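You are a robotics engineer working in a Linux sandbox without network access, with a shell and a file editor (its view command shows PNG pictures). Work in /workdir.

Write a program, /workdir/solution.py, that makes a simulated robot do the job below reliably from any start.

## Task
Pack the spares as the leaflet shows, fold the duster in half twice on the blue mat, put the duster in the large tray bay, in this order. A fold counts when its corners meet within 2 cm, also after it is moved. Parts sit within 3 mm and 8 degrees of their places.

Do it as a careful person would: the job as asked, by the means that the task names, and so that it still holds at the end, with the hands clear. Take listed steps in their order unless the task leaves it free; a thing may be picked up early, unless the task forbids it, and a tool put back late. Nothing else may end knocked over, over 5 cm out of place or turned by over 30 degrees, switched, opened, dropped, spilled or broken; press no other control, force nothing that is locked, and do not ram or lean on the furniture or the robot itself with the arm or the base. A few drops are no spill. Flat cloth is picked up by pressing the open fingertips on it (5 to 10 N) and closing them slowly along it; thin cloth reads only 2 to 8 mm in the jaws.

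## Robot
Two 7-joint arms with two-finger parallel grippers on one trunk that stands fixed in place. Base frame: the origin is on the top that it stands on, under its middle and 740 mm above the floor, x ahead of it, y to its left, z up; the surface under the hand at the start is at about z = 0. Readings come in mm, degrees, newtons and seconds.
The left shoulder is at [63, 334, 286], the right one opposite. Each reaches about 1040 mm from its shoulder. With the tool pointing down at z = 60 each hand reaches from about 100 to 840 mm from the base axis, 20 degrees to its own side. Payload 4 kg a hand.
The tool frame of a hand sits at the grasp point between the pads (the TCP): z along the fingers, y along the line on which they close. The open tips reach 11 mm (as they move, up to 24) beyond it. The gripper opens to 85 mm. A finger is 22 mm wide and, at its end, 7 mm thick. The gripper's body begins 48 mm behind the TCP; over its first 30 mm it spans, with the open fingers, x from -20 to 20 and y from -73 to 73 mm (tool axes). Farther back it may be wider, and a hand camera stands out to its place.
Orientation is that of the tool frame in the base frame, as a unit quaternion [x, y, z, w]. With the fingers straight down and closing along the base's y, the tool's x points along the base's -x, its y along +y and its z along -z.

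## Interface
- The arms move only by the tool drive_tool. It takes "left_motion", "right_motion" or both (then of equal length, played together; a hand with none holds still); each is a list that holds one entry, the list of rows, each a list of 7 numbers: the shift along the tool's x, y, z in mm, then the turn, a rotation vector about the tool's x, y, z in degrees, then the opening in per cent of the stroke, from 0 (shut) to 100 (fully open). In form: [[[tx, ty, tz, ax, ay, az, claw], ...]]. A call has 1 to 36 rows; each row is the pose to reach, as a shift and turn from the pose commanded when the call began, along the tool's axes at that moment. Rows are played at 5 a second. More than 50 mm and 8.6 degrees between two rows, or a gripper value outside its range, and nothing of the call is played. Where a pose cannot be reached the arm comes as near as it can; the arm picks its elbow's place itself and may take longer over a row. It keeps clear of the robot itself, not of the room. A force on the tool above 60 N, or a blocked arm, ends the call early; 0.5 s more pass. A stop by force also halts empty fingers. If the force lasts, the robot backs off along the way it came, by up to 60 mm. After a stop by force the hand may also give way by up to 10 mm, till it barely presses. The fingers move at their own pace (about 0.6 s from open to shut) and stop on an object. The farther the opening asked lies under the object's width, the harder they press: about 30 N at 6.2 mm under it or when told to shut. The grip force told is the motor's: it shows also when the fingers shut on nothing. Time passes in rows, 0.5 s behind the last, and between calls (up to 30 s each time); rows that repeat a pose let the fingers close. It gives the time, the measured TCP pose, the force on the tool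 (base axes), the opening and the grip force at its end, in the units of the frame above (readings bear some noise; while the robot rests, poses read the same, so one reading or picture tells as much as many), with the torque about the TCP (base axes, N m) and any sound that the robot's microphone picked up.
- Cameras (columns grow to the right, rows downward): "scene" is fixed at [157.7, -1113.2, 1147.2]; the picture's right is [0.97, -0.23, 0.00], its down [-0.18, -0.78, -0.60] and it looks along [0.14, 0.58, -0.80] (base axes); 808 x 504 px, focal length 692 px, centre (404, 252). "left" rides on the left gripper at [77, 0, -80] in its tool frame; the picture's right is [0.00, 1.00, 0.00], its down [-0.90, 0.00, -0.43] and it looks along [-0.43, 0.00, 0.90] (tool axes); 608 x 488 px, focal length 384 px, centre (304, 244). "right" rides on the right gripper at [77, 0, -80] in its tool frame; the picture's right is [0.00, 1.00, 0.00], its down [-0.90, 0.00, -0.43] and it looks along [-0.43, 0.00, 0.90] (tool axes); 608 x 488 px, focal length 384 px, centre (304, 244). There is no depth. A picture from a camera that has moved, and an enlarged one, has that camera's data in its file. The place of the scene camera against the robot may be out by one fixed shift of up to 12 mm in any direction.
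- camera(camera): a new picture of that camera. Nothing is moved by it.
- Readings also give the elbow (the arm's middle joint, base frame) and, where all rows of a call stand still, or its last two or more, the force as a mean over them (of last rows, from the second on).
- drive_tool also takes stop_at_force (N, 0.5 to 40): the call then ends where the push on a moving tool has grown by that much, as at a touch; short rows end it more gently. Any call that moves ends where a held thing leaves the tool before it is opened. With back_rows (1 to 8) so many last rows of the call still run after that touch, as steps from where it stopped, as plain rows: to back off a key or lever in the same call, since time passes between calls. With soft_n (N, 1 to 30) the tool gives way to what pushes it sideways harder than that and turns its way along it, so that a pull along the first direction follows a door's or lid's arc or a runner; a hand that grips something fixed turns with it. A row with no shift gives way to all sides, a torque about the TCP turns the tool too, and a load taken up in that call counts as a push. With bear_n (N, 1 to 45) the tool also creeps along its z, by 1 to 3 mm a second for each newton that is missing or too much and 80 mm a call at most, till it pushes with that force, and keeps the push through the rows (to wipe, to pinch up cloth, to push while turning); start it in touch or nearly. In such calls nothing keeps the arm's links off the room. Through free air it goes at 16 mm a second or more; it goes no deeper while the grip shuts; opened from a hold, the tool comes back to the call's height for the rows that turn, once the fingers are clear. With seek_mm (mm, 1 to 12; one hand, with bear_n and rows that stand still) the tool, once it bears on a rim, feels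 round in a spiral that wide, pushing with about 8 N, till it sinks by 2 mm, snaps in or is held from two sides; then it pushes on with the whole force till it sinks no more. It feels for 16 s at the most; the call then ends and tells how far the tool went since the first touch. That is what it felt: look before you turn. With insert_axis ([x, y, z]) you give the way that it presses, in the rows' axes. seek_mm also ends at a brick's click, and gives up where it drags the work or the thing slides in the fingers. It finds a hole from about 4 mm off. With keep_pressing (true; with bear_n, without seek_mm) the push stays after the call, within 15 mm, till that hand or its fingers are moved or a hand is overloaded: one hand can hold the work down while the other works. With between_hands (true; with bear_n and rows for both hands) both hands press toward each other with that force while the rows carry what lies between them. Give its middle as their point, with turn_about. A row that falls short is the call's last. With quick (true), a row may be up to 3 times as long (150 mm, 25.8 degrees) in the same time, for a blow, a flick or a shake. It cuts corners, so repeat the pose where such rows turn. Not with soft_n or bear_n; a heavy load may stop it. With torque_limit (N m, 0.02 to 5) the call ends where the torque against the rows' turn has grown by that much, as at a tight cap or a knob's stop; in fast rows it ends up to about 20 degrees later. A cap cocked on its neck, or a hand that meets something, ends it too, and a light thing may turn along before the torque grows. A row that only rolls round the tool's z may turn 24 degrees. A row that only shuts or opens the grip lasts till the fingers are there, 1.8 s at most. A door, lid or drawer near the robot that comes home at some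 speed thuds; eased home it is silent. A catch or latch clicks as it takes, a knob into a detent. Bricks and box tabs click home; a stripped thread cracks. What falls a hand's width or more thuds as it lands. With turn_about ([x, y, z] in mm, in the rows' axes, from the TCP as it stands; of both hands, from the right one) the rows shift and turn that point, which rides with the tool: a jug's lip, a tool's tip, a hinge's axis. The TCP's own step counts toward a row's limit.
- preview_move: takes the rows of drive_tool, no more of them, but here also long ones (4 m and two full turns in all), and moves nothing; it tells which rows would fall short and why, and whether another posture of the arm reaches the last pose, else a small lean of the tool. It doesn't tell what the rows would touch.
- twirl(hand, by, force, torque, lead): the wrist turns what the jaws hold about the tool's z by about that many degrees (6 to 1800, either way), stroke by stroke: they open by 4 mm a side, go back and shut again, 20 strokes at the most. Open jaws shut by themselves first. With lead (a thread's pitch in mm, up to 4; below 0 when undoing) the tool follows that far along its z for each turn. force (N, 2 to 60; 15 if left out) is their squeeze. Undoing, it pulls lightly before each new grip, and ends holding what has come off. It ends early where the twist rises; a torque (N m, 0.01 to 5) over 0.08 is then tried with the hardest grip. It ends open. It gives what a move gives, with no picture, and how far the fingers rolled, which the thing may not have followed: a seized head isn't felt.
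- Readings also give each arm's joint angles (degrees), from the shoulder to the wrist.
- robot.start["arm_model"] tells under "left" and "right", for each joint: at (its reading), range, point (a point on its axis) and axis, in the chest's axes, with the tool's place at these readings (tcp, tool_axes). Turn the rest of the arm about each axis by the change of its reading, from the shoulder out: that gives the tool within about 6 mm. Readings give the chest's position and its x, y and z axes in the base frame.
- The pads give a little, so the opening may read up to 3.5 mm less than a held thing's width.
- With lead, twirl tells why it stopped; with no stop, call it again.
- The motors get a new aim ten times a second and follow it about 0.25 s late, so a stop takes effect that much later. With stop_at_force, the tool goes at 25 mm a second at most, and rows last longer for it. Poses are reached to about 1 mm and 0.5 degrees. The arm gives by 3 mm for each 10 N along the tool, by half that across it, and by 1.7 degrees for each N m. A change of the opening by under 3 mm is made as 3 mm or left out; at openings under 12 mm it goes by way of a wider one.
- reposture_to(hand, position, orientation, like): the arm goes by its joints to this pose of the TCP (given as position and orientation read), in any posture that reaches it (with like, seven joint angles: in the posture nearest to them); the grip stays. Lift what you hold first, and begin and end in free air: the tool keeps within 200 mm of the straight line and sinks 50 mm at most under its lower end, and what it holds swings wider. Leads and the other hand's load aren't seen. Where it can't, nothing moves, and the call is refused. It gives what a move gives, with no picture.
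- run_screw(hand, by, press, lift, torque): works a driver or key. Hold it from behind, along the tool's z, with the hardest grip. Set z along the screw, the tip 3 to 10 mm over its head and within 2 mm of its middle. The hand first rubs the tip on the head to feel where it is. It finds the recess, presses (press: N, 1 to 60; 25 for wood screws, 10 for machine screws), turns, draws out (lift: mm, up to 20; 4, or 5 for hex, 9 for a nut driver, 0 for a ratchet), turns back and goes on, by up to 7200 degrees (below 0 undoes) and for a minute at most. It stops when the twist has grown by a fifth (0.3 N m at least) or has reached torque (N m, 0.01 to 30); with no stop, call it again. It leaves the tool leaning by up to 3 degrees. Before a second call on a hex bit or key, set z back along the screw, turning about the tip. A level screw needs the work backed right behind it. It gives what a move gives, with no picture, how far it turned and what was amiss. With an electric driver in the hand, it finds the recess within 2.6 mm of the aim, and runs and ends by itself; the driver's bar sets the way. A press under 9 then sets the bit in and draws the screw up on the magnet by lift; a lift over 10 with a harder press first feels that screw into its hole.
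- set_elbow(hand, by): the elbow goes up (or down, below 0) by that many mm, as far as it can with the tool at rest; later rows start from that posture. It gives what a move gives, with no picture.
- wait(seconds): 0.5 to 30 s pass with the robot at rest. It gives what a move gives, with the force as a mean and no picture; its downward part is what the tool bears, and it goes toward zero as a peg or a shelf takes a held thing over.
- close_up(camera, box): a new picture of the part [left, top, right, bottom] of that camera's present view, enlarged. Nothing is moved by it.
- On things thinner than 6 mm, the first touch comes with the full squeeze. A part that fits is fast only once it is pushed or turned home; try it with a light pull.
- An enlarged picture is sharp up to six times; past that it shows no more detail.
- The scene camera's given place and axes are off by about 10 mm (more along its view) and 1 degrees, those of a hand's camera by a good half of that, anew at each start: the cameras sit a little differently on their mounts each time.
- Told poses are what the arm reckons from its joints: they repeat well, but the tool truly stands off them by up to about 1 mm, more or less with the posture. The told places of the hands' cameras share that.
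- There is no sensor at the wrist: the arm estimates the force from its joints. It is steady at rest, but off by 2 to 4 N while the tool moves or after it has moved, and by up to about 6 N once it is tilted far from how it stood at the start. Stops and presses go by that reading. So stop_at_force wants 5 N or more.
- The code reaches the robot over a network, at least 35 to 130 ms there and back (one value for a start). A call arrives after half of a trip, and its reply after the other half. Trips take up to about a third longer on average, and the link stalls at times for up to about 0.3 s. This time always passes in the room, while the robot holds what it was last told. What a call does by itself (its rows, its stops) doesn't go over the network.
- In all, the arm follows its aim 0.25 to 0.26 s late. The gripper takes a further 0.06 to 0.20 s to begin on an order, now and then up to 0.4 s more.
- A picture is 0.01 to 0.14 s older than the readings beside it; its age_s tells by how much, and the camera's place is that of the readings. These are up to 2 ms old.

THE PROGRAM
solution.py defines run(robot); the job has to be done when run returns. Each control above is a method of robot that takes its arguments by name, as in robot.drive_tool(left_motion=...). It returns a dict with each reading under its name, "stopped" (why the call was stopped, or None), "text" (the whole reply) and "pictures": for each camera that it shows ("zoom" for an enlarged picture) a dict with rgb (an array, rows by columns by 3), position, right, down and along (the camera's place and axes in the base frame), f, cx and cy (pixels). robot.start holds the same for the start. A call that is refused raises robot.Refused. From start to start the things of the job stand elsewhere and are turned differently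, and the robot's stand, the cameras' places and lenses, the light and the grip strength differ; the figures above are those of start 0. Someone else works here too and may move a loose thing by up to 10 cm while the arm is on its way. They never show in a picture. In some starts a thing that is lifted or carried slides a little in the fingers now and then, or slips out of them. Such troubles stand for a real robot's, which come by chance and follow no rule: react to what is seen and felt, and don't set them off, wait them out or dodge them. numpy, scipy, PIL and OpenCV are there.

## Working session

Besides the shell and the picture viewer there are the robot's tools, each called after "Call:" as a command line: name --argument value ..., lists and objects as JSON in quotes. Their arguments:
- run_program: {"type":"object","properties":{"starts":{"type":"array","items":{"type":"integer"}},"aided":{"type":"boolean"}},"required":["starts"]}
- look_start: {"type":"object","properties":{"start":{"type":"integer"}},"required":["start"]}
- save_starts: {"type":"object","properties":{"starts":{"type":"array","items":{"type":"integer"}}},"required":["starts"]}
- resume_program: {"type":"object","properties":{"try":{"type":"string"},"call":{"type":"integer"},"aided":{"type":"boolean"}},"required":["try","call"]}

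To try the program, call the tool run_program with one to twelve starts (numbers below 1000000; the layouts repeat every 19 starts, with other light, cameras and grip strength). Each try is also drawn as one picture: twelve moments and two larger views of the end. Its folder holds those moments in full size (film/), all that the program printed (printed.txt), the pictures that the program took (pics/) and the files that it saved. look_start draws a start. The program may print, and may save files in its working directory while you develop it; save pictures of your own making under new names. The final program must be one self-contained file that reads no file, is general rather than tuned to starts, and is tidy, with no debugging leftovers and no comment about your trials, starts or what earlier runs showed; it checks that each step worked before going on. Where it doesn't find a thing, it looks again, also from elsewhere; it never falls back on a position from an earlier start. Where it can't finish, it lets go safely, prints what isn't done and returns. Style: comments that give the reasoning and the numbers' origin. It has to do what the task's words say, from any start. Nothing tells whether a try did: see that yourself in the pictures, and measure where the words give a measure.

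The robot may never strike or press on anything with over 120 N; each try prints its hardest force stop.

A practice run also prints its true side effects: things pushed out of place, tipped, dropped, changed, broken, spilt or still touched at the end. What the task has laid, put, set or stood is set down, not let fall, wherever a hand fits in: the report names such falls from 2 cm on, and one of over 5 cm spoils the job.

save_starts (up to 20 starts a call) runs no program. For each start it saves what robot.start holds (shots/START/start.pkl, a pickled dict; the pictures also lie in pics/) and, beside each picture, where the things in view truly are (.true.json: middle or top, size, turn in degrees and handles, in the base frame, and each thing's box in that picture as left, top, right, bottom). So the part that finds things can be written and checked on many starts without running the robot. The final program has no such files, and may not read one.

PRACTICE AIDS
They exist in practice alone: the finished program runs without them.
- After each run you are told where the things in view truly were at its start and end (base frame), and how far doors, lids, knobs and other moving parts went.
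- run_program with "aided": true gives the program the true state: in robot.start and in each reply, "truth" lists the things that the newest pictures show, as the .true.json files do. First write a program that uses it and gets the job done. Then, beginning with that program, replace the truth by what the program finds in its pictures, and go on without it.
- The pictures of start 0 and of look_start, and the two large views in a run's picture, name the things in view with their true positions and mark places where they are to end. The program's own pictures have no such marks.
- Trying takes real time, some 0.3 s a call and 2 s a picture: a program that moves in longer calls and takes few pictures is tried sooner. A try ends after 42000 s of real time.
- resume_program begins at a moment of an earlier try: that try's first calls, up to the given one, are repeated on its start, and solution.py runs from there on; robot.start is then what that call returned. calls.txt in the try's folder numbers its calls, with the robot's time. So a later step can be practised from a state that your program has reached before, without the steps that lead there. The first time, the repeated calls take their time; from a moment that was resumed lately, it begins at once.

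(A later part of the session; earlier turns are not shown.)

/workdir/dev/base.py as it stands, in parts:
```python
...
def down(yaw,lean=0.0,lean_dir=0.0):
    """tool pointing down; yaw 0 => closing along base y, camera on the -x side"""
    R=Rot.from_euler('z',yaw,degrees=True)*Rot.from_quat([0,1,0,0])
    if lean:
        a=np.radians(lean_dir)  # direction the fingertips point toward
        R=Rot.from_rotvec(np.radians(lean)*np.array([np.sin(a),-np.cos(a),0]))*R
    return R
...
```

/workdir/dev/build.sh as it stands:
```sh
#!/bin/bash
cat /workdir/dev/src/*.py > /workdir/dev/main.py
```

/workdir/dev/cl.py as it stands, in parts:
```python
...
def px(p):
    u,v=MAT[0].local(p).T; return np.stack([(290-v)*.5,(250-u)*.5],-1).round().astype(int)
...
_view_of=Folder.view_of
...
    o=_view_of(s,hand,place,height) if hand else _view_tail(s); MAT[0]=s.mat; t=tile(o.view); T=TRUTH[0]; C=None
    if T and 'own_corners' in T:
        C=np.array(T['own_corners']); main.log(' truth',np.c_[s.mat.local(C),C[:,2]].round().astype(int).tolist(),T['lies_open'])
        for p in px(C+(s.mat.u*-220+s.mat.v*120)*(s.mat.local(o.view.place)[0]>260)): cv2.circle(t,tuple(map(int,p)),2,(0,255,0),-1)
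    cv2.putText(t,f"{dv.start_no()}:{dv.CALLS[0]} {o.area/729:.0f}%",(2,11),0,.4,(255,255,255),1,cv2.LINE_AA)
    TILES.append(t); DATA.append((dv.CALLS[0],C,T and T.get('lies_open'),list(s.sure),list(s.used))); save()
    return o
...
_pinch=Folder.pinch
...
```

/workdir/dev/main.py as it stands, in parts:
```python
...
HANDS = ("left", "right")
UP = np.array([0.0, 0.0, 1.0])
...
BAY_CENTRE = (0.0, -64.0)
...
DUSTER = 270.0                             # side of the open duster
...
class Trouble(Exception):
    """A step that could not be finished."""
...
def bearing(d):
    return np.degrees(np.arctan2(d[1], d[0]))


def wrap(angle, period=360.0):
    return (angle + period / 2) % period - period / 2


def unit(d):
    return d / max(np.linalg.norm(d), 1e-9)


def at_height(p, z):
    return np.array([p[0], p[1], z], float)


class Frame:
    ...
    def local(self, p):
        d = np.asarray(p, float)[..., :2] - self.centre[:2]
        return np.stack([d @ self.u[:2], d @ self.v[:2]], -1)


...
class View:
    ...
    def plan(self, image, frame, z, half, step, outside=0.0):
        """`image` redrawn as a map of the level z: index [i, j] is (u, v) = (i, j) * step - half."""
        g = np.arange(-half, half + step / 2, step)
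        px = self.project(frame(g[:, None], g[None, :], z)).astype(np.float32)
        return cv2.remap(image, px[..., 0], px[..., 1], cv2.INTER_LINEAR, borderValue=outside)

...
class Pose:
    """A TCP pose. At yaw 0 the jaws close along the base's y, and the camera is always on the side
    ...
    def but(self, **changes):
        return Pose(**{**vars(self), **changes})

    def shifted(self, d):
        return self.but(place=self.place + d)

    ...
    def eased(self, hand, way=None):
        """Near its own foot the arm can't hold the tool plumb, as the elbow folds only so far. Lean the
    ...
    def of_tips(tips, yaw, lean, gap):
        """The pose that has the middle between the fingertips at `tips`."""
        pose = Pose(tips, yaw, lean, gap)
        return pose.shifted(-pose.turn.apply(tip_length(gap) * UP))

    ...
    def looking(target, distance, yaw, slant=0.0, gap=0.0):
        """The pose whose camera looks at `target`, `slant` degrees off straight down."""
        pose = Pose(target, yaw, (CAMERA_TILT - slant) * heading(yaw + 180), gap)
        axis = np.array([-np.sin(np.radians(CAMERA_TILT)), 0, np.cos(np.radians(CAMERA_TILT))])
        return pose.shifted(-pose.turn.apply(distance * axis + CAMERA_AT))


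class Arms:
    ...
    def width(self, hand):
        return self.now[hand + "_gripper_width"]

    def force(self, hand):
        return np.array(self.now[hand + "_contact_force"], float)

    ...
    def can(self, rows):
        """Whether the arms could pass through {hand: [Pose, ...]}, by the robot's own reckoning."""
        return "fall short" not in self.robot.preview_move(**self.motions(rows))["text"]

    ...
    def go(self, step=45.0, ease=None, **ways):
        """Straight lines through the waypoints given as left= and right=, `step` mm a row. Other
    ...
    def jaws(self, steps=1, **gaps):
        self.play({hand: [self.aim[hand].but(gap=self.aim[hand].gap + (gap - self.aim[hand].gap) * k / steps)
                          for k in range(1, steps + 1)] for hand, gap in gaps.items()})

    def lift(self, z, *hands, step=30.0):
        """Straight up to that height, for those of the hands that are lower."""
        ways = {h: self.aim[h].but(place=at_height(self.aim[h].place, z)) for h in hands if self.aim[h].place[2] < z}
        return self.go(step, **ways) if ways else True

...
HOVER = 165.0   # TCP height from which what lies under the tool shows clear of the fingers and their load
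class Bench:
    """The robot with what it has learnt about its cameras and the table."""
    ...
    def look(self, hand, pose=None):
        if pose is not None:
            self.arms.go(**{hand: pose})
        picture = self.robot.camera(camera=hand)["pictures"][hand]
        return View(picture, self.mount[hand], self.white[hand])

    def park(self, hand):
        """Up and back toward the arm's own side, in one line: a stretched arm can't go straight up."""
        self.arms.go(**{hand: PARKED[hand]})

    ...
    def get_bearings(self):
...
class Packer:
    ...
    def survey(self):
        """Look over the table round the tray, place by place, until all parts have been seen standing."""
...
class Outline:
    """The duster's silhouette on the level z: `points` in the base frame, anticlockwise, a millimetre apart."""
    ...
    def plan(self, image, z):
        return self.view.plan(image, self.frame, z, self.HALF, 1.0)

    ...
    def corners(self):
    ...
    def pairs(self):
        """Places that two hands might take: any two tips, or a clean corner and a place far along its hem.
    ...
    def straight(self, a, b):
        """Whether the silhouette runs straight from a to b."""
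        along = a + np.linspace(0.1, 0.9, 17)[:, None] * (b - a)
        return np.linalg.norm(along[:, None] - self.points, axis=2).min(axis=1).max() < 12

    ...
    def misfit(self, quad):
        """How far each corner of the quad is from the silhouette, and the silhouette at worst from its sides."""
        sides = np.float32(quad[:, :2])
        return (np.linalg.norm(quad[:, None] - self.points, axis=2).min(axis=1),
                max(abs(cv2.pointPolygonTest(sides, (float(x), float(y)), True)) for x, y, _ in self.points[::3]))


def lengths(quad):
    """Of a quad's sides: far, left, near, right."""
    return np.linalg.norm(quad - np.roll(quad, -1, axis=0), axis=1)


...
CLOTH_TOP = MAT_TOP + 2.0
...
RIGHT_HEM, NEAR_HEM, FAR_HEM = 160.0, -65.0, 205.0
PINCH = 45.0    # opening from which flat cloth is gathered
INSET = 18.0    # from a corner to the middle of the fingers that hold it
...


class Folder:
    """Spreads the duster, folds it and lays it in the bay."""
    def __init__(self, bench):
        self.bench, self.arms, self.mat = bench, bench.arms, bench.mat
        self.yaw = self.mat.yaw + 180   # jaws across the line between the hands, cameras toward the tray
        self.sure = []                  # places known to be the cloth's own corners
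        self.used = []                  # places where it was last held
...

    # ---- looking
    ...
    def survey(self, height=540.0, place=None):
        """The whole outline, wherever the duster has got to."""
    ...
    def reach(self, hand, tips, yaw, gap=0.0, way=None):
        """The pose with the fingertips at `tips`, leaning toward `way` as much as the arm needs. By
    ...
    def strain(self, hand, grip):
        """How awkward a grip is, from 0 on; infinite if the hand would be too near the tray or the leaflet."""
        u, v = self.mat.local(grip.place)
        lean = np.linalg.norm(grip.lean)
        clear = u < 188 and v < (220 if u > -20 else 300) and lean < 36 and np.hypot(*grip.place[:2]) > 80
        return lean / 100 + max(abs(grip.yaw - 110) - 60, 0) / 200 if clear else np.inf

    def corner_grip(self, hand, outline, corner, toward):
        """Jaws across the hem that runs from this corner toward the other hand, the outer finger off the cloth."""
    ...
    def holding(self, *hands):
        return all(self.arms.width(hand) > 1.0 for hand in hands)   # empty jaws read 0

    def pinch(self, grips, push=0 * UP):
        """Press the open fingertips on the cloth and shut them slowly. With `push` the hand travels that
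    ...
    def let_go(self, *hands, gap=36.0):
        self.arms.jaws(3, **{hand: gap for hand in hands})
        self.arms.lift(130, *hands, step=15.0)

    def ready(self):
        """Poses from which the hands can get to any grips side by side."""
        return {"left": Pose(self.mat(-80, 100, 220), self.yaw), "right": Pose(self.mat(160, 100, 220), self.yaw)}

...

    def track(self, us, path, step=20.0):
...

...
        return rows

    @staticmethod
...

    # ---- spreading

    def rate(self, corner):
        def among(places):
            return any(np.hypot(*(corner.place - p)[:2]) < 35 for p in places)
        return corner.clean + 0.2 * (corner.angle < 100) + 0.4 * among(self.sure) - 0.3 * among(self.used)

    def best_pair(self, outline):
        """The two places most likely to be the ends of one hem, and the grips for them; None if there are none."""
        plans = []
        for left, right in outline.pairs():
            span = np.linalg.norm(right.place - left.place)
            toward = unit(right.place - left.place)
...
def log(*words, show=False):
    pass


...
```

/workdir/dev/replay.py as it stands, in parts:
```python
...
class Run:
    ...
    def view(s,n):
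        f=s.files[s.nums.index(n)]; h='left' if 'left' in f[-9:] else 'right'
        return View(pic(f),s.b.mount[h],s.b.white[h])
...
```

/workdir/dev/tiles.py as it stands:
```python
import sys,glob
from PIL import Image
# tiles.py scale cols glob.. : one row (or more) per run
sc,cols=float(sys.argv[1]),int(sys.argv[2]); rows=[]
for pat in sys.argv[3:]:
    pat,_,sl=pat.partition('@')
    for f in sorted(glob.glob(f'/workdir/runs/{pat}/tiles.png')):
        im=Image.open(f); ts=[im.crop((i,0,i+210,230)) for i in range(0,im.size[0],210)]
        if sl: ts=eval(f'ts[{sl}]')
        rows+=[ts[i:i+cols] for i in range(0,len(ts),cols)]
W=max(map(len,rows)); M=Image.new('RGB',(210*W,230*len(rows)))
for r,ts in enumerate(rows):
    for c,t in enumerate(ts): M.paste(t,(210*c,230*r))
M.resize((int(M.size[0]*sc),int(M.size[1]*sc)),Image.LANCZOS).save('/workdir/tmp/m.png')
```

```bash
cd /workdir && python3 - <<'E'
p='dev/src/g_fold.py'; s=open(p).read()
head=s[:s.index('    def track(')]
body='''    def abreast(self, us, path):
        """Poses that take the fingertips of the hands, each at its u, along a path of (v, z)."""
        return {hand: [self.reach(hand, self.mat(u, v, z), self.yaw, way=-self.mat.v) for v, z in path] for hand, u in us.items()}

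    def track(self, us, path, step=20.0):
        return self.arms.go(step, -self.mat.v, **self.abreast(us, path))

    def raising(self, grips, us, z):
        """Poses from two grips up to the height z over the mat's middle. The hands swing round each
        other, since on straight lines they could come too close."""
        starts = {hand: grip.shifted(60 * UP).but(gap=0.0) for hand, grip in grips.items()}
        ends = self.abreast(us, [(100, z)])
        rows = {hand: [starts[hand]] for hand in HANDS}
        for t in (0.25, 0.5, 0.75, 1.0):
            left, right = (starts[hand].toward(ends[hand][0], t) for hand in HANDS)
            line = right.place - left.place
            apart = unit(line) * max(us["right"] - us["left"] - np.linalg.norm(line), 0) / 2
            rows["left"].append(left.shifted(-apart).eased("left"))
            rows["right"].append(right.shifted(apart).eased("right"))
        return rows

    @staticmethod
    def stations(grips, beyond):
        """The hands' u that keep their distance, with `beyond` mm of cloth outside the right one."""
        span = min(np.hypot(*(grips["right"].place - grips["left"].place)[:2]), WIDEST)
        return {"left": RIGHT_HEM - beyond - span, "right": RIGHT_HEM - beyond}

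    # ---- spreading

    def rate(self, corner):
        def among(places):
            return any(np.hypot(*(corner.place - p)[:2]) < 35 for p in places)
        return corner.clean + 0.2 * (corner.angle < 100) + 0.4 * among(self.sure) - 0.3 * among(self.used)

    def best_pair(self, outline):
        """The two places most likely to be the ends of one hem, and the grips for them; None if there are none."""
        plans = []
        for left, right in outline.pairs():
            span = np.linalg.norm(right.place - left.place)
            toward = unit(right.place - left.place)
            # The arms can cross only a little. Two doubled corners would just keep the folds between them.
            if span > ABREAST + 2 * INSET and toward[1] < 0.5 and max(left.clean, right.clean) > 0.55:
                grips = {"left": self.corner_grip("left", outline, left, toward),
                         "right": self.corner_grip("right", outline, right, -toward)}
                merit = self.rate(left) + self.rate(right) - sum(self.strain(*g) for g in grips.items())
                merit += (span < DUSTER + 15) * (0.3 + 0.5 * outline.straight(left.place, right.place))
                plans.append((merit, (left, right), grips))
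        for merit, pair, grips in sorted((p for p in plans if p[0] > -np.inf), key=lambda plan: -plan[0])[:8]:
            up = self.raising(grips, self.stations(grips, INSET + pair[1].short), 290)
            if self.arms.can({hand: [self.ready()[hand], grip.shifted(85 * UP), grip] + up[hand] for hand, grip in grips.items()}):
                log(" pair", merit, *[c.clean for c in pair], *[c.short for c in pair], *[self.mat.local(g.place) for g in grips.values()],
                    *[round(g.yaw) for g in grips.values()], np.linalg.norm(grips["right"].lean))
                return pair, grips
            log(" cannot", merit, *[self.mat.local(g.place) for g in grips.values()])
        return None

    def lay_out(self, beyond, onward, stretch):
        """Hang the duster from both hands and lay it out toward the far (1) or near (-1) side of the mat."""
        mat, arms = self.mat, self.arms
        us = self.stations(arms.aim, beyond)
        arms.go(25.0, **self.raising(arms.aim, us, 290))
        room = us["left"] - (us["right"] - WIDEST)
        if stretch and room > 15 and self.holding(*HANDS):
            # A stop at 5 N comes some 15 mm after the cloth is taut, as the arms give.
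            arms.go(5.0, left=arms.aim["left"].shifted(-room * mat.u), stop_at_force=5)
            us["left"] = min(us["left"], mat.local(arms.aim["left"].place)[0] + 15)
            log("  taut", us["right"] - us["left"], arms.now["stopped"] and "stop", arms.force("left") @ mat.u)
        first, last = (NEAR_HEM - 10, FAR_HEM - 15) if onward > 0 else (FAR_HEM, NEAR_HEM + 15)
        self.track(us, [(first, 290), (first, 262)], 25.0)
        # If a hand loses the cloth the call ends; the other still has to lay it down.
        for _ in HANDS:
            if self.track(us, [(last - 70 * onward, 70), (last, 12)], 15.0):
                break
        log("  held", arms.width("left"), arms.width("right"))
        self.let_go(*HANDS)
        self.used = [mat(us["left"] - INSET, last + 15 * onward), mat(RIGHT_HEM, last + 15 * onward)]
        self.drawn = onward * mat.v

    def hang_out(self, outline, pair, grips):
        left, right = (corner.place for corner in pair)
        # It leaves the jaws cleanly only if it trails on the side where it lay when they took it. That
        # matters once it is nearly flat; till then it is laid outward, where its next corners are best reached.
        beyond = np.cross(right - left, outline.middle - left)[2] > 0
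        onward = -1 if beyond and outline.area > 0.7 * DUSTER ** 2 and min(c.clean for c in pair) > 0.6 else 1
        self.arms.go(**self.ready())
        self.sure, self.used = [], [left, right]
        if self.pinch(grips):
            self.lay_out(INSET + pair[1].short, onward, stretch=not outline.straight(left, right))
        else:
            self.let_go(*HANDS)

    def drag_out(self, outline):
        """Begin afresh: hang the duster from one hand by its top layer and draw it out along the mat. What
        trails farthest is a corner. Hung from that as well, it shows the next corner along a hem."""
        mat, arms = self.mat, self.arms
        plans = []
        for corner in outline.corners():
            inward = unit(sum(corner.edges))
            for hand in HANDS:
                grip = self.reach(hand, corner.place + 40 * inward, 135 + wrap(bearing(inward) - 45, 180), PINCH)
                plans.append((self.rate(corner) - self.strain(hand, grip) - (hand == "right"), hand, grip, corner))
        for _, hand, grip, corner in sorted(plans, key=lambda plan: -plan[0]):
            self.bench.park("left" if hand == "right" else "right")
            if arms.can({hand: [grip.shifted(85 * UP), grip]}):
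                break
        log(" drag", hand, mat.local(grip.place), grip.yaw)
        self.sure, self.used = [], [corner.place]
        if self.pinch({hand: grip}):
            start, end = (mat(150, 40, 400), mat(-140, 180, 40)) if hand == "left" else (mat(-90, 130, 400), mat(150, 110, 40))
            arms.lift(250, hand, step=25.0)
            arms.go(25.0, **{hand: Pose(start, self.yaw)})
            arms.go(20.0, **{hand: Pose(end, self.yaw)})
            self.used, self.drawn = [], unit(at_height(end - start, 0))
            if hand == "left" and self.holding(hand):
                outline = self.view_tail()
                tail = min(outline.corners() if outline.area else [], key=lambda c: c.place @ self.drawn, default=None)
                if tail is not None:
                    grip = self.corner_grip("right", outline, tail, unit(at_height(end - tail.place, 0)))
                    log(" tail", mat.local(grip.place), grip.yaw, np.linalg.norm(grip.lean))
                    if self.strain("right", grip) < np.inf and arms.can({"right": [grip.shifted(85 * UP), grip]}):
                        if self.pinch({"right": grip}):
                            self.lay_out(INSET, 1, stretch=True)
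                            self.sure = self.used[1:]
                            return
                        self.let_go("right")
        self.let_go(hand)

    def view_tail(self):
        return Outline(self.bench.look("right", Pose.looking(self.mat(20, 100), 420, self.yaw, 20)), CLOTH_TOP)

    def lies_flat(self, outline):
        quad = outline.quad(self.mat.yaw)
        short, bulge = outline.misfit(quad)
        log(" flat?", outline.area / DUSTER ** 2, lengths(quad), short, bulge, outline.flat.sum() / outline.area)
        return quad if outline.whole and np.all(abs(lengths(quad) - DUSTER) < 12) and short.max() < 12 and bulge < 14 else None

    def spread(self):
        """Lay the duster out again and again, each time by its best corners, until it lies flat. Gives its corners."""
        best, stale = 0.0, 0
        for _ in range(ROUNDS):
            outline = self.survey()
            if (quad := self.lies_flat(outline)) is not None:
                return quad
            if self.drawn is not None:   # what trails farthest lies farthest from the hands, and of a square that is a corner
                self.sure.append(outline.points[np.argmin(outline.points @ self.drawn)])
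                self.drawn = None
            open_part = outline.area / DUSTER ** 2
            best, stale = (open_part, 0) if open_part > min(best + 0.08, 0.8) else (best, stale + 1)
            if stale < 2 and (plan := self.best_pair(outline)) is not None:
                self.hang_out(outline, *plan)
            else:
                self.drag_out(outline)
                best, stale = 0.0, 0
        raise Trouble("the duster could not be spread flat")

    # ---- folding

    def fold_once(self, quad):
        """Lift it by its midline, so that both halves hang equally long, and lay them toward the near side."""
        left, right = (quad[1] + quad[2]) / 2, (quad[0] + quad[3]) / 2
        along = unit(right - left)
        yaw = 135 + wrap(bearing(along) + 45)
        grips = {"left": self.reach("left", left + 35 * along, yaw, PINCH), "right": self.reach("right", right - 35 * along, yaw, PINCH)}
        self.arms.go(**self.ready())
        if self.pinch(grips):
            us = self.stations(self.arms.aim, 45)
            self.arms.go(15.0, **self.raising(self.arms.aim, us, 166))
            self.track(us, [(200, 166)])
            self.track(us, [(180, 136), (140, 101), (100, 61), (60, 26), (20, 12)], 12.0)
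            log("  held", self.arms.width("left"), self.arms.width("right"))
        self.let_go(*HANDS, gap=34.0)

    def shove(self, hem, inward, yaw, inside, roll):
        """Take all layers at a hem with the right hand. A pinch would gather only the top one; here the outer
        finger, which the roll sets lower, shoves their edges up to the inner one, `inside` from the hem."""
        self.bench.park("left")
        return self.pinch({"right": Pose.of_tips(hem + (inside - 25) * inward, 135 + wrap(yaw - 135), roll * inward, 50.0)}, push=inward)

    def fold_twice(self, quad):
        """Turn the left end over onto the right one like a page."""
        arms = self.arms
        # Nearer to the open hems than to the fold, as those are what must meet.
        start, end = (0.58 * far + 0.42 * near for far, near in ((quad[1], quad[2]), (quad[0], quad[3])))
        along = unit(end - start)
        if not self.shove(start, along, bearing(along) + 270, 40, 6):
            return self.let_go("right")
        held, hinge = arms.aim["right"], at_height((start + end) / 2, 0)
        radius = (hinge - held.place) @ along
        # The fingers lean over with the page, so that the hem flops outward when they open.
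        arms.go(12.0, right=[Pose.of_tips(hinge - (radius - 2 * t) * np.cos(np.pi * t) * along
                                          + (8 + 10 * t + (radius - 12) * np.sin(np.pi * t)) * UP, held.yaw, -35 * t * along, 0.0)
                             for t in np.linspace(0, 1, 9)[1:]])
        log("  held", arms.width("right"))
        arms.jaws(2, right=22.0)
        out = arms.aim["right"].but(lean=-10 * along)
        arms.go(6.0, right=[out.shifted(30 * along + 4 * UP), out.shifted(40 * along + 60 * UP)])
        arms.lift(HOVER, "right")

    def put_away(self, quad):
        """Take it near its four corners, so that they can't part, and lay it in the bay away from the mat."""
        arms, tray = self.arms, self.bench.tray
        along = unit(quad[0] - quad[1])
        inward = np.cross(along, UP)
        if not self.shove(quad[0] - 41 * along, inward, bearing(along) + 180, 38, 9):
            return self.let_go("right")
        held = arms.aim["right"].but(lean=0 * UP)
        arms.go(15.0, right=[held.shifted(d * inward + z * UP) for d, z in ((5, 40), (35, 100), (35, 170))])
        v = BAY_CENTRE[1] - 25   # the grip is that far off the middle of the folded duster
        arms.go(20.0, right=[Pose(tray(u, w, 200), tray.yaw + yaw) for u, w, yaw in ((-70, 10, 135), (-40, v, 90), (-85, v, 90))])
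        arms.go(12.0, -tray.u, right=[Pose(tray(u, v, z), tray.yaw + 90) for u, z in ((-80, 150), (-55, 125), (-10, 90), (25, 55), (45, 35))])
        log("  held", arms.width("right"))
        self.let_go("right", gap=30.0)

    def measure(self, hand, place):
        self.bench.park("left" if hand == "right" else "right")
        outline = self.view_of(hand, place, 400 if hand == "left" else 300)
        quad = outline.quad(self.mat.yaw)
        log(" measure", lengths(quad), *outline.misfit(quad), outline.whole, show=True)
        return quad

    def fold_and_stow(self):
        self.fold_once(self.spread())
        self.fold_twice(self.measure("left", self.mat(15, 70)))
        self.put_away(self.measure("left", self.mat(70, 70)))
        self.measure("right", self.bench.tray(*BAY_CENTRE))


ROUNDS = 7
'''
head=head.replace("INSET = 18.0    # from a corner to the middle of the fingers that hold it\n","INSET = 18.0    # from a corner to the middle of the fingers that hold it\nABREAST, WIDEST = 195.0, 285.0   # least and greatest distance of the hands side by side\n")
head=head.replace("        self.used = []                  # places where it was last held\n","        self.used = []                  # places where it was last held\n        self.drawn = None               # the way that it was last drawn over the mat\n")
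open(p,'w').write(head+body)
p='dev/cl.py'; s=open(p).read()
s=s.replace('''def view_of(s,hand,place,height):
    o=_view_of(s,hand,place,height); MAT''','''_view_tail=Folder.view_tail
def view_of(s,hand=None,place=None,height=None):
    o=_view_of(s,hand,place,height) if hand else _view_tail(s); MAT''').replace("Folder.view_of=view_of","Folder.view_of=view_of; Folder.view_tail=view_of")
s=s.replace("        for p in px(C): cv2","        for p in px(C+(s.mat.u*-220+s.mat.v*120)*(s.mat.local(o.view.place)[0]>260)): cv2")
open(p,'w').write(s)
E
cat > dev/lg.sh <<'E'
#!/bin/bash
# lg.sh glob regex : matching log lines of each run on one line
for r in /workdir/runs/$1; do echo "== ${r##*/}"; grep -E "$2" $r/log.txt | sed "s/  */ /g; s/[(),']//g; s/\[ /[/g; s/ \]/]/g; s/\. / /g; s/\.\]/]/g" | cut -c1-${3:-200} | tr '\n' ' '; echo; done
E
cat > solution.py <<'E'
import sys; sys.path.insert(0,'/workdir/dev')
import dv, cl; from main import *
def run(robot):
    dv.QUIET=True
    b=Bench(robot); b.get_bearings()
    try: Folder(b).fold_and_stow()
    except Trouble as e: print(e)
E
bash dev/build.sh; python3 -c "
import sys; sys.path.insert(0,'dev'); import main"; python3 -m pyflakes dev/main.py 2>&1 | head
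```

```text
python3.13: No module named pyflakes
```

Call:
run_program --starts '[0,13,14,6,2,4]' --aided true

```text
start 0: the program ran to its end; ended at 269 s after 117 calls; force stops 0; side effects: none; picture: runs/047_start0/film.png
truly, at the start (base frame, mm): spares tray middle [389.0, -438.0, 12.0], turned -45.0 degrees; red wire nozzle middle [608.0, -462.0, 23.0], turned -26.0 degrees; yellow wire nozzle middle [434.0, -600.0, 23.0], turned -18.0 degrees; green wire nozzle middle [576.0, -572.0, 23.0], turned -57.0 degrees; spare sensor middle [660.0, -409.0, 23.0], turned -68.0 degrees; oil dropper middle [600.0, -630.0, 37.0], turned -82.0 degrees; grease pot middle [521.0, -691.0, 16.0], turned -14.0 degrees; test wire spool middle [541.0, -516.0, 17.0], turned -57.0 degrees; fuse pack middle [497.0, -552.0, 16.0], turned -34.0 degrees; duster middle [184.0, -192.0, 23.0], its own corners [[86.0, -217.0, 16.0], [173.0, -241.0, 5.0], [193.0, -240.0, 18.0], [220.0, -118.0, 4.0]], 24% lying open; blue mat top [159.0, -202.0, 3.0], turned -45.0 degrees; large tray bay top [344.0, -483.0, 4.0], turned -45.0 degrees; leaflet middle [567.0, -94.0, 133.0], turned -63.0 degrees
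truly, at the end (base frame, mm): spares tray middle [389.0, -438.0, 12.0], turned -45.0 degrees; red wire nozzle middle [608.0, -462.0, 23.0], turned -26.0 degrees; yellow wire nozzle middle [434.0, -600.0, 23.0], turned -18.0 degrees; green wire nozzle middle [576.0, -572.0, 23.0], turned -57.0 degrees; spare sensor middle [660.0, -409.0, 23.0], turned -68.0 degrees; oil dropper middle [600.0, -630.0, 37.0], turned -82.0 degrees; grease pot middle [521.0, -691.0, 16.0], turned -14.0 degrees; test wire spool middle [541.0, -516.0, 17.0], turned -57.0 degrees; fuse pack middle [497.0, -552.0, 16.0], turned -34.0 degrees; duster middle [325.0, -478.0, 16.0], its own corners [[351.0, -516.0, 5.0], [346.0, -558.0, 13.0], [339.0, -570.0, 19.0], [352.0, -561.0, 13.0]], 22% lying open; blue mat top [159.0, -202.0, 3.0], turned -45.0 degrees; large tray bay top [344.0, -483.0, 4.0], turned -45.0 degrees; leaflet middle [567.0, -94.0, 133.0], turned -63.0 degrees

start 13: the program ran to its end; ended at 415 s after 165 calls; force stops 0; side effects: none; picture: runs/047_start13/film.png
truly, at the start (base frame, mm): spares tray middle [354.0, -403.0, 12.0], turned -45.0 degrees; red wire nozzle middle [559.0, -437.0, 23.0], turned -19.0 degrees; yellow wire nozzle middle [373.0, -596.0, 23.0], turned -33.0 degrees; green wire nozzle middle [507.0, -633.0, 23.0], turned -28.0 degrees; spare sensor middle [578.0, -351.0, 23.0], turned -45.0 degrees; oil dropper middle [514.0, -552.0, 37.0], turned -20.0 degrees; grease pot middle [398.0, -645.0, 16.0], turned -48.0 degrees; test wire spool middle [493.0, -475.0, 17.0], turned -36.0 degrees; fuse pack middle [449.0, -601.0, 16.0], turned -58.0 degrees; duster middle [148.0, -157.0, 23.0], its own corners [[51.0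, -182.0, 16.0], [137.0, -205.0, 5.0], [158.0, -205.0, 18.0], [185.0, -83.0, 4.0]], 24% lying open; blue mat top [124.0, -166.0, 3.0], turned -45.0 degrees; large tray bay top [309.0, -448.0, 4.0], turned -45.0 degrees; leaflet middle [603.0, -146.0, 133.0], turned -39.0 degrees
truly, at the end (base frame, mm): spares tray middle [354.0, -403.0, 12.0], turned -45.0 degrees; red wire nozzle middle [559.0, -437.0, 23.0], turned -19.0 degrees; yellow wire nozzle middle [373.0, -596.0, 23.0], turned -33.0 degrees; green wire nozzle middle [507.0, -633.0, 23.0], turned -28.0 degrees; spare sensor middle [578.0, -351.0, 23.0], turned -45.0 degrees; oil dropper middle [514.0, -552.0, 37.0], turned -20.0 degrees; grease pot middle [398.0, -645.0, 16.0], turned -48.0 degrees; test wire spool middle [493.0, -475.0, 17.0], turned -36.0 degrees; fuse pack middle [449.0, -601.0, 16.0], turned -58.0 degrees; duster middle [310.0, -441.0, 15.0], its own corners [[316.0, -524.0, 14.0], [327.0, -521.0, 11.0], [307.0, -533.0, 30.0], [301.0, -453.0, 11.0]], 23% lying open; blue mat top [124.0, -166.0, 3.0], turned -45.0 degrees; large tray bay top [309.0, -448.0, 4.0], turned -45.0 degrees; leaflet middle [604.0, -145.0, 133.0], turned -40.0 degrees

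start 14: the program ran to its end; ended at 392 s after 161 calls; force stops 0; side effects: none; picture: runs/047_start14/film.png
truly, at the start (base frame, mm): spares tray middle [354.0, -403.0, 12.0], turned -45.0 degrees; red wire nozzle middle [533.0, -618.0, 23.0], turned -32.0 degrees; yellow wire nozzle middle [360.0, -636.0, 23.0], turned -33.0 degrees; green wire nozzle middle [491.0, -592.0, 23.0], turned -45.0 degrees; spare sensor middle [532.0, -480.0, 23.0], turned -50.0 degrees; oil dropper middle [661.0, -452.0, 37.0], turned -53.0 degrees; grease pot middle [431.0, -642.0, 16.0], turned -54.0 degrees; test wire spool middle [595.0, -417.0, 17.0], turned -19.0 degrees; fuse pack middle [493.0, -501.0, 16.0], turned -59.0 degrees; duster middle [148.0, -157.0, 23.0], its own corners [[51.0, -182.0, 16.0], [137.0, -205.0, 5.0], [158.0, -205.0, 18.0], [185.0, -83.0, 4.0]], 24% lying open; blue mat top [124.0, -166.0, 3.0], turned -45.0 degrees; large tray bay top [309.0, -448.0, 4.0], turned -45.0 degrees; leaflet middle [593.0, -137.0, 133.0], turned -58.0 degrees
truly, at the end (base frame, mm): spares tray middle [354.0, -403.0, 12.0], turned -45.0 degrees; red wire nozzle middle [533.0, -618.0, 23.0], turned -32.0 degrees; yellow wire nozzle middle [360.0, -636.0, 23.0], turned -33.0 degrees; green wire nozzle middle [491.0, -592.0, 23.0], turned -45.0 degrees; spare sensor middle [532.0, -480.0, 23.0], turned -50.0 degrees; oil dropper middle [661.0, -452.0, 37.0], turned -53.0 degrees; grease pot middle [431.0, -642.0, 16.0], turned -54.0 degrees; test wire spool middle [595.0, -417.0, 17.0], turned -19.0 degrees; fuse pack middle [493.0, -501.0, 16.0], turned -59.0 degrees; duster middle [190.0, -134.0, 5.0], its own corners [[196.0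, 59.0, 1.0], [40.0, -139.0, 4.0], [184.0, -328.0, 8.0], [369.0, -134.0, 2.0]], 96% lying open; blue mat top [124.0, -166.0, 3.0], turned -45.0 degrees; large tray bay top [309.0, -448.0, 4.0], turned -45.0 degrees; leaflet middle [593.0, -137.0, 133.0], turned -58.0 degrees
the duster could not be spread flat

start 6: the program ran to its end; ended at 409 s after 172 calls; force stops 0; side effects: none; picture: runs/047_start6/film.png
truly, at the start (base frame, mm): spares tray middle [389.0, -438.0, 12.0], turned -45.0 degrees; red wire nozzle middle [615.0, -474.0, 23.0], turned -31.0 degrees; yellow wire nozzle middle [413.0, -666.0, 23.0], turned -77.0 degrees; green wire nozzle middle [561.0, -465.0, 23.0], turned -75.0 degrees; spare sensor middle [615.0, -416.0, 23.0], turned -34.0 degrees; oil dropper middle [577.0, -654.0, 37.0], turned -20.0 degrees; grease pot middle [475.0, -701.0, 16.0], turned -46.0 degrees; test wire spool middle [552.0, -525.0, 17.0], turned -35.0 degrees; fuse pack middle [452.0, -638.0, 16.0], turned -69.0 degrees; duster middle [184.0, -192.0, 23.0], its own corners [[86.0, -217.0, 16.0], [173.0, -241.0, 5.0], [193.0, -240.0, 18.0], [220.0, -118.0, 4.0]], 24% lying open; blue mat top [159.0, -201.0, 3.0], turned -45.0 degrees; large tray bay top [344.0, -483.0, 4.0], turned -45.0 degrees; leaflet middle [606.0, -135.0, 133.0], turned -55.0 degrees
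truly, at the end (base frame, mm): spares tray middle [389.0, -438.0, 12.0], turned -45.0 degrees; red wire nozzle middle [615.0, -474.0, 23.0], turned -31.0 degrees; yellow wire nozzle middle [413.0, -666.0, 23.0], turned -77.0 degrees; green wire nozzle middle [561.0, -465.0, 23.0], turned -75.0 degrees; spare sensor middle [615.0, -416.0, 23.0], turned -34.0 degrees; oil dropper middle [577.0, -654.0, 37.0], turned -20.0 degrees; grease pot middle [475.0, -701.0, 16.0], turned -46.0 degrees; test wire spool middle [552.0, -525.0, 17.0], turned -35.0 degrees; fuse pack middle [452.0, -638.0, 16.0], turned -69.0 degrees; duster middle [306.0, -382.0, 20.0], its own corners [[362.0, -309.0, 27.0], [370.0, -540.0, 15.0], [358.0, -284.0, 7.0], [350.0, -282.0, 4.0]], 36% lying open; blue mat top [159.0, -201.0, 3.0], turned -45.0 degrees; large tray bay top [344.0, -483.0, 4.0], turned -45.0 degrees; leaflet middle [606.0, -135.0, 133.0], turned -55.0 degrees

start 2: the program ran to its end; ended at 382 s after 165 calls; force stops 0; side effects: none; picture: runs/047_start2/film.png
truly, at the start (base frame, mm): spares tray middle [389.0, -438.0, 12.0], turned -45.0 degrees; red wire nozzle middle [576.0, -645.0, 23.0], turned -29.0 degrees; yellow wire nozzle middle [417.0, -675.0, 23.0], turned -8.0 degrees; green wire nozzle middle [534.0, -682.0, 23.0], turned -29.0 degrees; spare sensor middle [573.0, -487.0, 23.0], turned -34.0 degrees; oil dropper middle [662.0, -529.0, 37.0], turned -29.0 degrees; grease pot middle [477.0, -666.0, 16.0], turned -54.0 degrees; test wire spool middle [530.0, -533.0, 17.0], turned -51.0 degrees; fuse pack middle [505.0, -614.0, 16.0], turned -10.0 degrees; duster middle [184.0, -192.0, 23.0], its own corners [[86.0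, -217.0, 16.0], [173.0, -241.0, 5.0], [193.0, -240.0, 18.0], [220.0, -118.0, 4.0]], 24% lying open; large tray bay top [344.0, -483.0, 4.0], turned -45.0 degrees; leaflet middle [563.0, -163.0, 133.0], turned -52.0 degrees
truly, at the end (base frame, mm): spares tray middle [389.0, -438.0, 12.0], turned -45.0 degrees; red wire nozzle middle [576.0, -645.0, 23.0], turned -29.0 degrees; yellow wire nozzle middle [417.0, -675.0, 23.0], turned -8.0 degrees; green wire nozzle middle [534.0, -682.0, 23.0], turned -29.0 degrees; spare sensor middle [573.0, -487.0, 23.0], turned -34.0 degrees; oil dropper middle [662.0, -529.0, 37.0], turned -29.0 degrees; grease pot middle [477.0, -666.0, 16.0], turned -54.0 degrees; test wire spool middle [530.0, -533.0, 17.0], turned -51.0 degrees; fuse pack middle [505.0, -614.0, 16.0], turned -10.0 degrees; duster middle [220.0, -166.0, 5.0], its own corners [[25.0, -149.0, 4.0], [208.0, -355.0, 4.0], [413.0, -174.0, 4.0], [235.0, 17.0, 12.0]], 97% lying open; blue mat top [159.0, -202.0, 3.0], turned -45.0 degrees; large tray bay top [344.0, -483.0, 4.0], turned -45.0 degrees; leaflet middle [564.0, -163.0, 133.0], turned -52.0 degrees
the duster could not be spread flat

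start 4: the program ran to its end; ended at 504 s after 202 calls; force stops 0; side effects: none; picture: runs/047_start4/film.png
truly, at the start (base frame, mm): spares tray middle [354.0, -403.0, 12.0], turned -45.0 degrees; red wire nozzle middle [575.0, -557.0, 23.0], turned -39.0 degrees; yellow wire nozzle middle [421.0, -592.0, 23.0], turned -28.0 degrees; green wire nozzle middle [384.0, -618.0, 23.0], turned -31.0 degrees; spare sensor middle [600.0, -439.0, 23.0], turned -41.0 degrees; oil dropper middle [596.0, -509.0, 37.0], turned -61.0 degrees; grease pot middle [436.0, -653.0, 16.0], turned -18.0 degrees; test wire spool middle [504.0, -490.0, 17.0], turned -46.0 degrees; fuse pack middle [447.0, -523.0, 16.0], turned -40.0 degrees; duster middle [148.0, -157.0, 23.0], its own corners [[51.0, -182.0, 16.0], [137.0, -205.0, 5.0], [158.0, -205.0, 18.0], [185.0, -83.0, 4.0]], 24% lying open; blue mat top [124.0, -166.0, 3.0], turned -45.0 degrees; large tray bay top [309.0, -448.0, 4.0], turned -45.0 degrees; leaflet middle [580.0, -166.0, 133.0], turned -54.0 degrees
truly, at the end (base frame, mm): spares tray middle [354.0, -403.0, 12.0], turned -45.0 degrees; red wire nozzle middle [575.0, -557.0, 23.0], turned -39.0 degrees; yellow wire nozzle middle [421.0, -592.0, 23.0], turned -28.0 degrees; green wire nozzle middle [384.0, -618.0, 23.0], turned -31.0 degrees; spare sensor middle [600.0, -439.0, 23.0], turned -41.0 degrees; oil dropper middle [596.0, -509.0, 37.0], turned -61.0 degrees; grease pot middle [436.0, -653.0, 16.0], turned -18.0 degrees; test wire spool middle [504.0, -490.0, 17.0], turned -46.0 degrees; fuse pack middle [447.0, -523.0, 16.0], turned -40.0 degrees; duster middle [306.0, -443.0, 12.0], its own corners [[320.0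, -526.0, 18.0], [333.0, -519.0, 23.0], [302.0, -540.0, 14.0], [326.0, -509.0, 31.0]], 27% lying open; blue mat top [124.0, -166.0, 3.0], turned -45.0 degrees; large tray bay top [309.0, -448.0, 4.0], turned -45.0 degrees; leaflet middle [580.0, -166.0, 133.0], turned -54.0 degrees
```

```bash
cd /workdir; python3 dev/tiles.py 0.8 11 '047_*'; bash dev/lg.sh '047_*' '!!|measure|pinched' 130
```

```text
== 047_start0
[38] pinched l 29 2.5 [40] !! left hand out of reach approached as far as the arm can: row 11 row 11: joint 6 at its end 1 is at the shoulder; short by  [40] !! short l [-20.0 25.0 -33.0] [49] pinched r 29 3.6 [67] pinched l 33 2.5 r 28 1.7 [82] pinched l 28 3.9 r 29 2.8 [90] measure [277.9 141.3 269.8 132.3] [12.8 6.3 0.7 2.1] 8.56 False [96] pinched r 29 5.6 [103] measure [135.5 142.3 136.4 136.6] [3.7 3.9 3.9 1.3] 4.48 True [109] pinched r 30 9.2 [117] measure [137.5 149.5 146 103.2] [7.4 11.2 2.4 8.7] 8.53 True 
== 047_start13
[38] pinched l 30 6.4 [40] !! left hand out of reach approached as far as the arm can: row 8 row 8: joint 6 at its end 1 is at the shoulder; short by 7. [49] pinched r 30 3.2 [67] pinched l 28 2.4 r 27 2.0 [84] pinched l 28 6.4 r 25 3.6 [100] pinched l 29 3.2 r 29 2.4 [117] pinched l 28 4.0 r 25 0.0 [130] pinched l 29 2.0 r 29 2.0 [138] measure [281.1 140.6 272.5 136.9] [7.3 8.9 2.7 2.1] 11.21 True [144] pinched r 28 10.8 [151] measure [217.7 157 132.9 136.3] [13.8 7.8 0.1 2.8] 16.75 True [157] pinched r 30 6.8 [165] measure [132.5 159.1 139.9 114.2] [13.1 21.1 4.4 17.6] 12.07 True 
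== 047_start14
[38] pinched l 30 3.5 [40] !! left hand out of reach approached as far as the arm can: row 12 row 12: joint 6 at its end 1 is at the shoulder; short by  [49] pinched r 30 2.6 [67] pinched l 30 4.5 r 24 2.9 [68] !! stopped in row 13 left hand: the held thing left the tool; the commanded pose is now the measured one [86] pinched l 30 4.8 r 33 3.5 [104] pinched l 28 2.6 r 30 2.6 [121] pinched l 28 2.6 r 28 1.6 [137] !! right hand out of reach approached as far as the arm can: row 6 row 6: the arm would meet the robots body; short by 3.0 m [138] !! right hand out of reach approached as far as the arm can: row 2 row 2: the arm would meet the robots body; short by 5.0 m [139] pinched l 29 4.5 r 29 1.9 [156] pinched l 28 4.5 r 28 1.6 
== 047_start2
[38] pinched l 29 4.0 [40] !! left hand out of reach approached as far as the arm can: row 10 row 10: joint 6 at its end 1 is at the shoulder; short by  [40] !! short l [-21.0 27.0 -35.0] [49] pinched r 29 4.0 [66] pinched l 28 0.0 r 27 2.5 [79] pinched l 29 0.0 r 28 7.6 [91] pinched l 29 4.3 [93] !! left hand out of reach approached as far as the arm can: row 9 row 9: joint 6 at its end 1 is at the shoulder; short by 24 [93] !! short l [-20.0 31.0 -32.0] [102] !! stopped in row 4 right hand: the held thing left the tool; the commanded pose is now the measured one [102] pinched r 28 33.1 [118] pinched l 28 3.6 r 32 4.7 [140] pinched l 29 4.0 r 30 8.3 [159] pinched l 28 2.5 r 30 3.6 
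== 047_start4
[38] pinched l 29 1.9 [40] !! left hand out of reach approached as far as the arm can: row 13 row 13: joint 6 at its end 1 is at the shoulder; short by  [49] pinched r 29 2.3 [67] pinched l 29 6.5 r 29 6.8 [68] !! stopped in row 3 left hand: the held thing left the tool; the commanded pose is now the measured one [84] pinched l 28 4.2 r 30 5.3 [102] pinched l 28 5.3 [104] !! left hand out of reach approached as far as the arm can: row 8 row 8: joint 6 at its end 1 is at the shoulder; short by 1 [113] pinched r 30 5.7 [133] pinched l 25 4.9 r 25 3.0 [151] pinched l 28 2.3 r 30 2.3 [167] pinched l 28 1.9 r 29 4.9 [175] measure [277.5 139.7 281.7 128.9] [7.9 10.7 2.2 2.9] 8.4 False [181] pinched r 28 9.5 [188] measure [153.7 140.1 140.1 137.1] [20.9 7.7 3.3 4.6] 13.86 True [194] !! right F [-0.2 7.5 10.9] [194] pinched r 33 5.3 [202] measure [143 135.7 133.9 158.3] [4.6 4 1.7 11.1] 9.69 True 
== 047_start6
[38] pinched l 29 8.2 [40] !! left hand out of reach approached as far as the arm can: row 11 row 11: joint 6 at its end 1 is at the shoulder; short by  [40] !! short l [-19.0 25.0 -32.0] [49] pinched r 29 4.8 [66] !! stopped in row 8 left hand: the held thing left the tool; the commanded pose is now the measured one [66] pinched l 28 20.7 r 28 18.4 [85] pinched l 28 2.0 r 29 4.4 [104] pinched l 27 4.1 r 30 2.4 [121] pinched l 28 2.7 r 30 2.4 [126] !! left hand out of reach approached as far as the arm can: row 5 row 5: the arm would meet the other arm; short by 7.0 mm a [126] !! short l [1.0 0.0 -34.0] r [0.0 -1.0 -27.0] [137] pinched l 28 5.1 r 29 5.4 [145] measure [261.2 140.6 259.3 131.3] [2.2 7.9 1.8 0.3] 4.88 False [151] pinched r 29 5.1 [158] measure [151.4 136.1 140.9 136] [9.3 3.3 5.5 0.9] 5.67 True [164] pinched r 30 10.5 [172] measure [127 163.4 163.2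 240.3] [2.3 18.9 1.1 6.9] 26.38 False 
```

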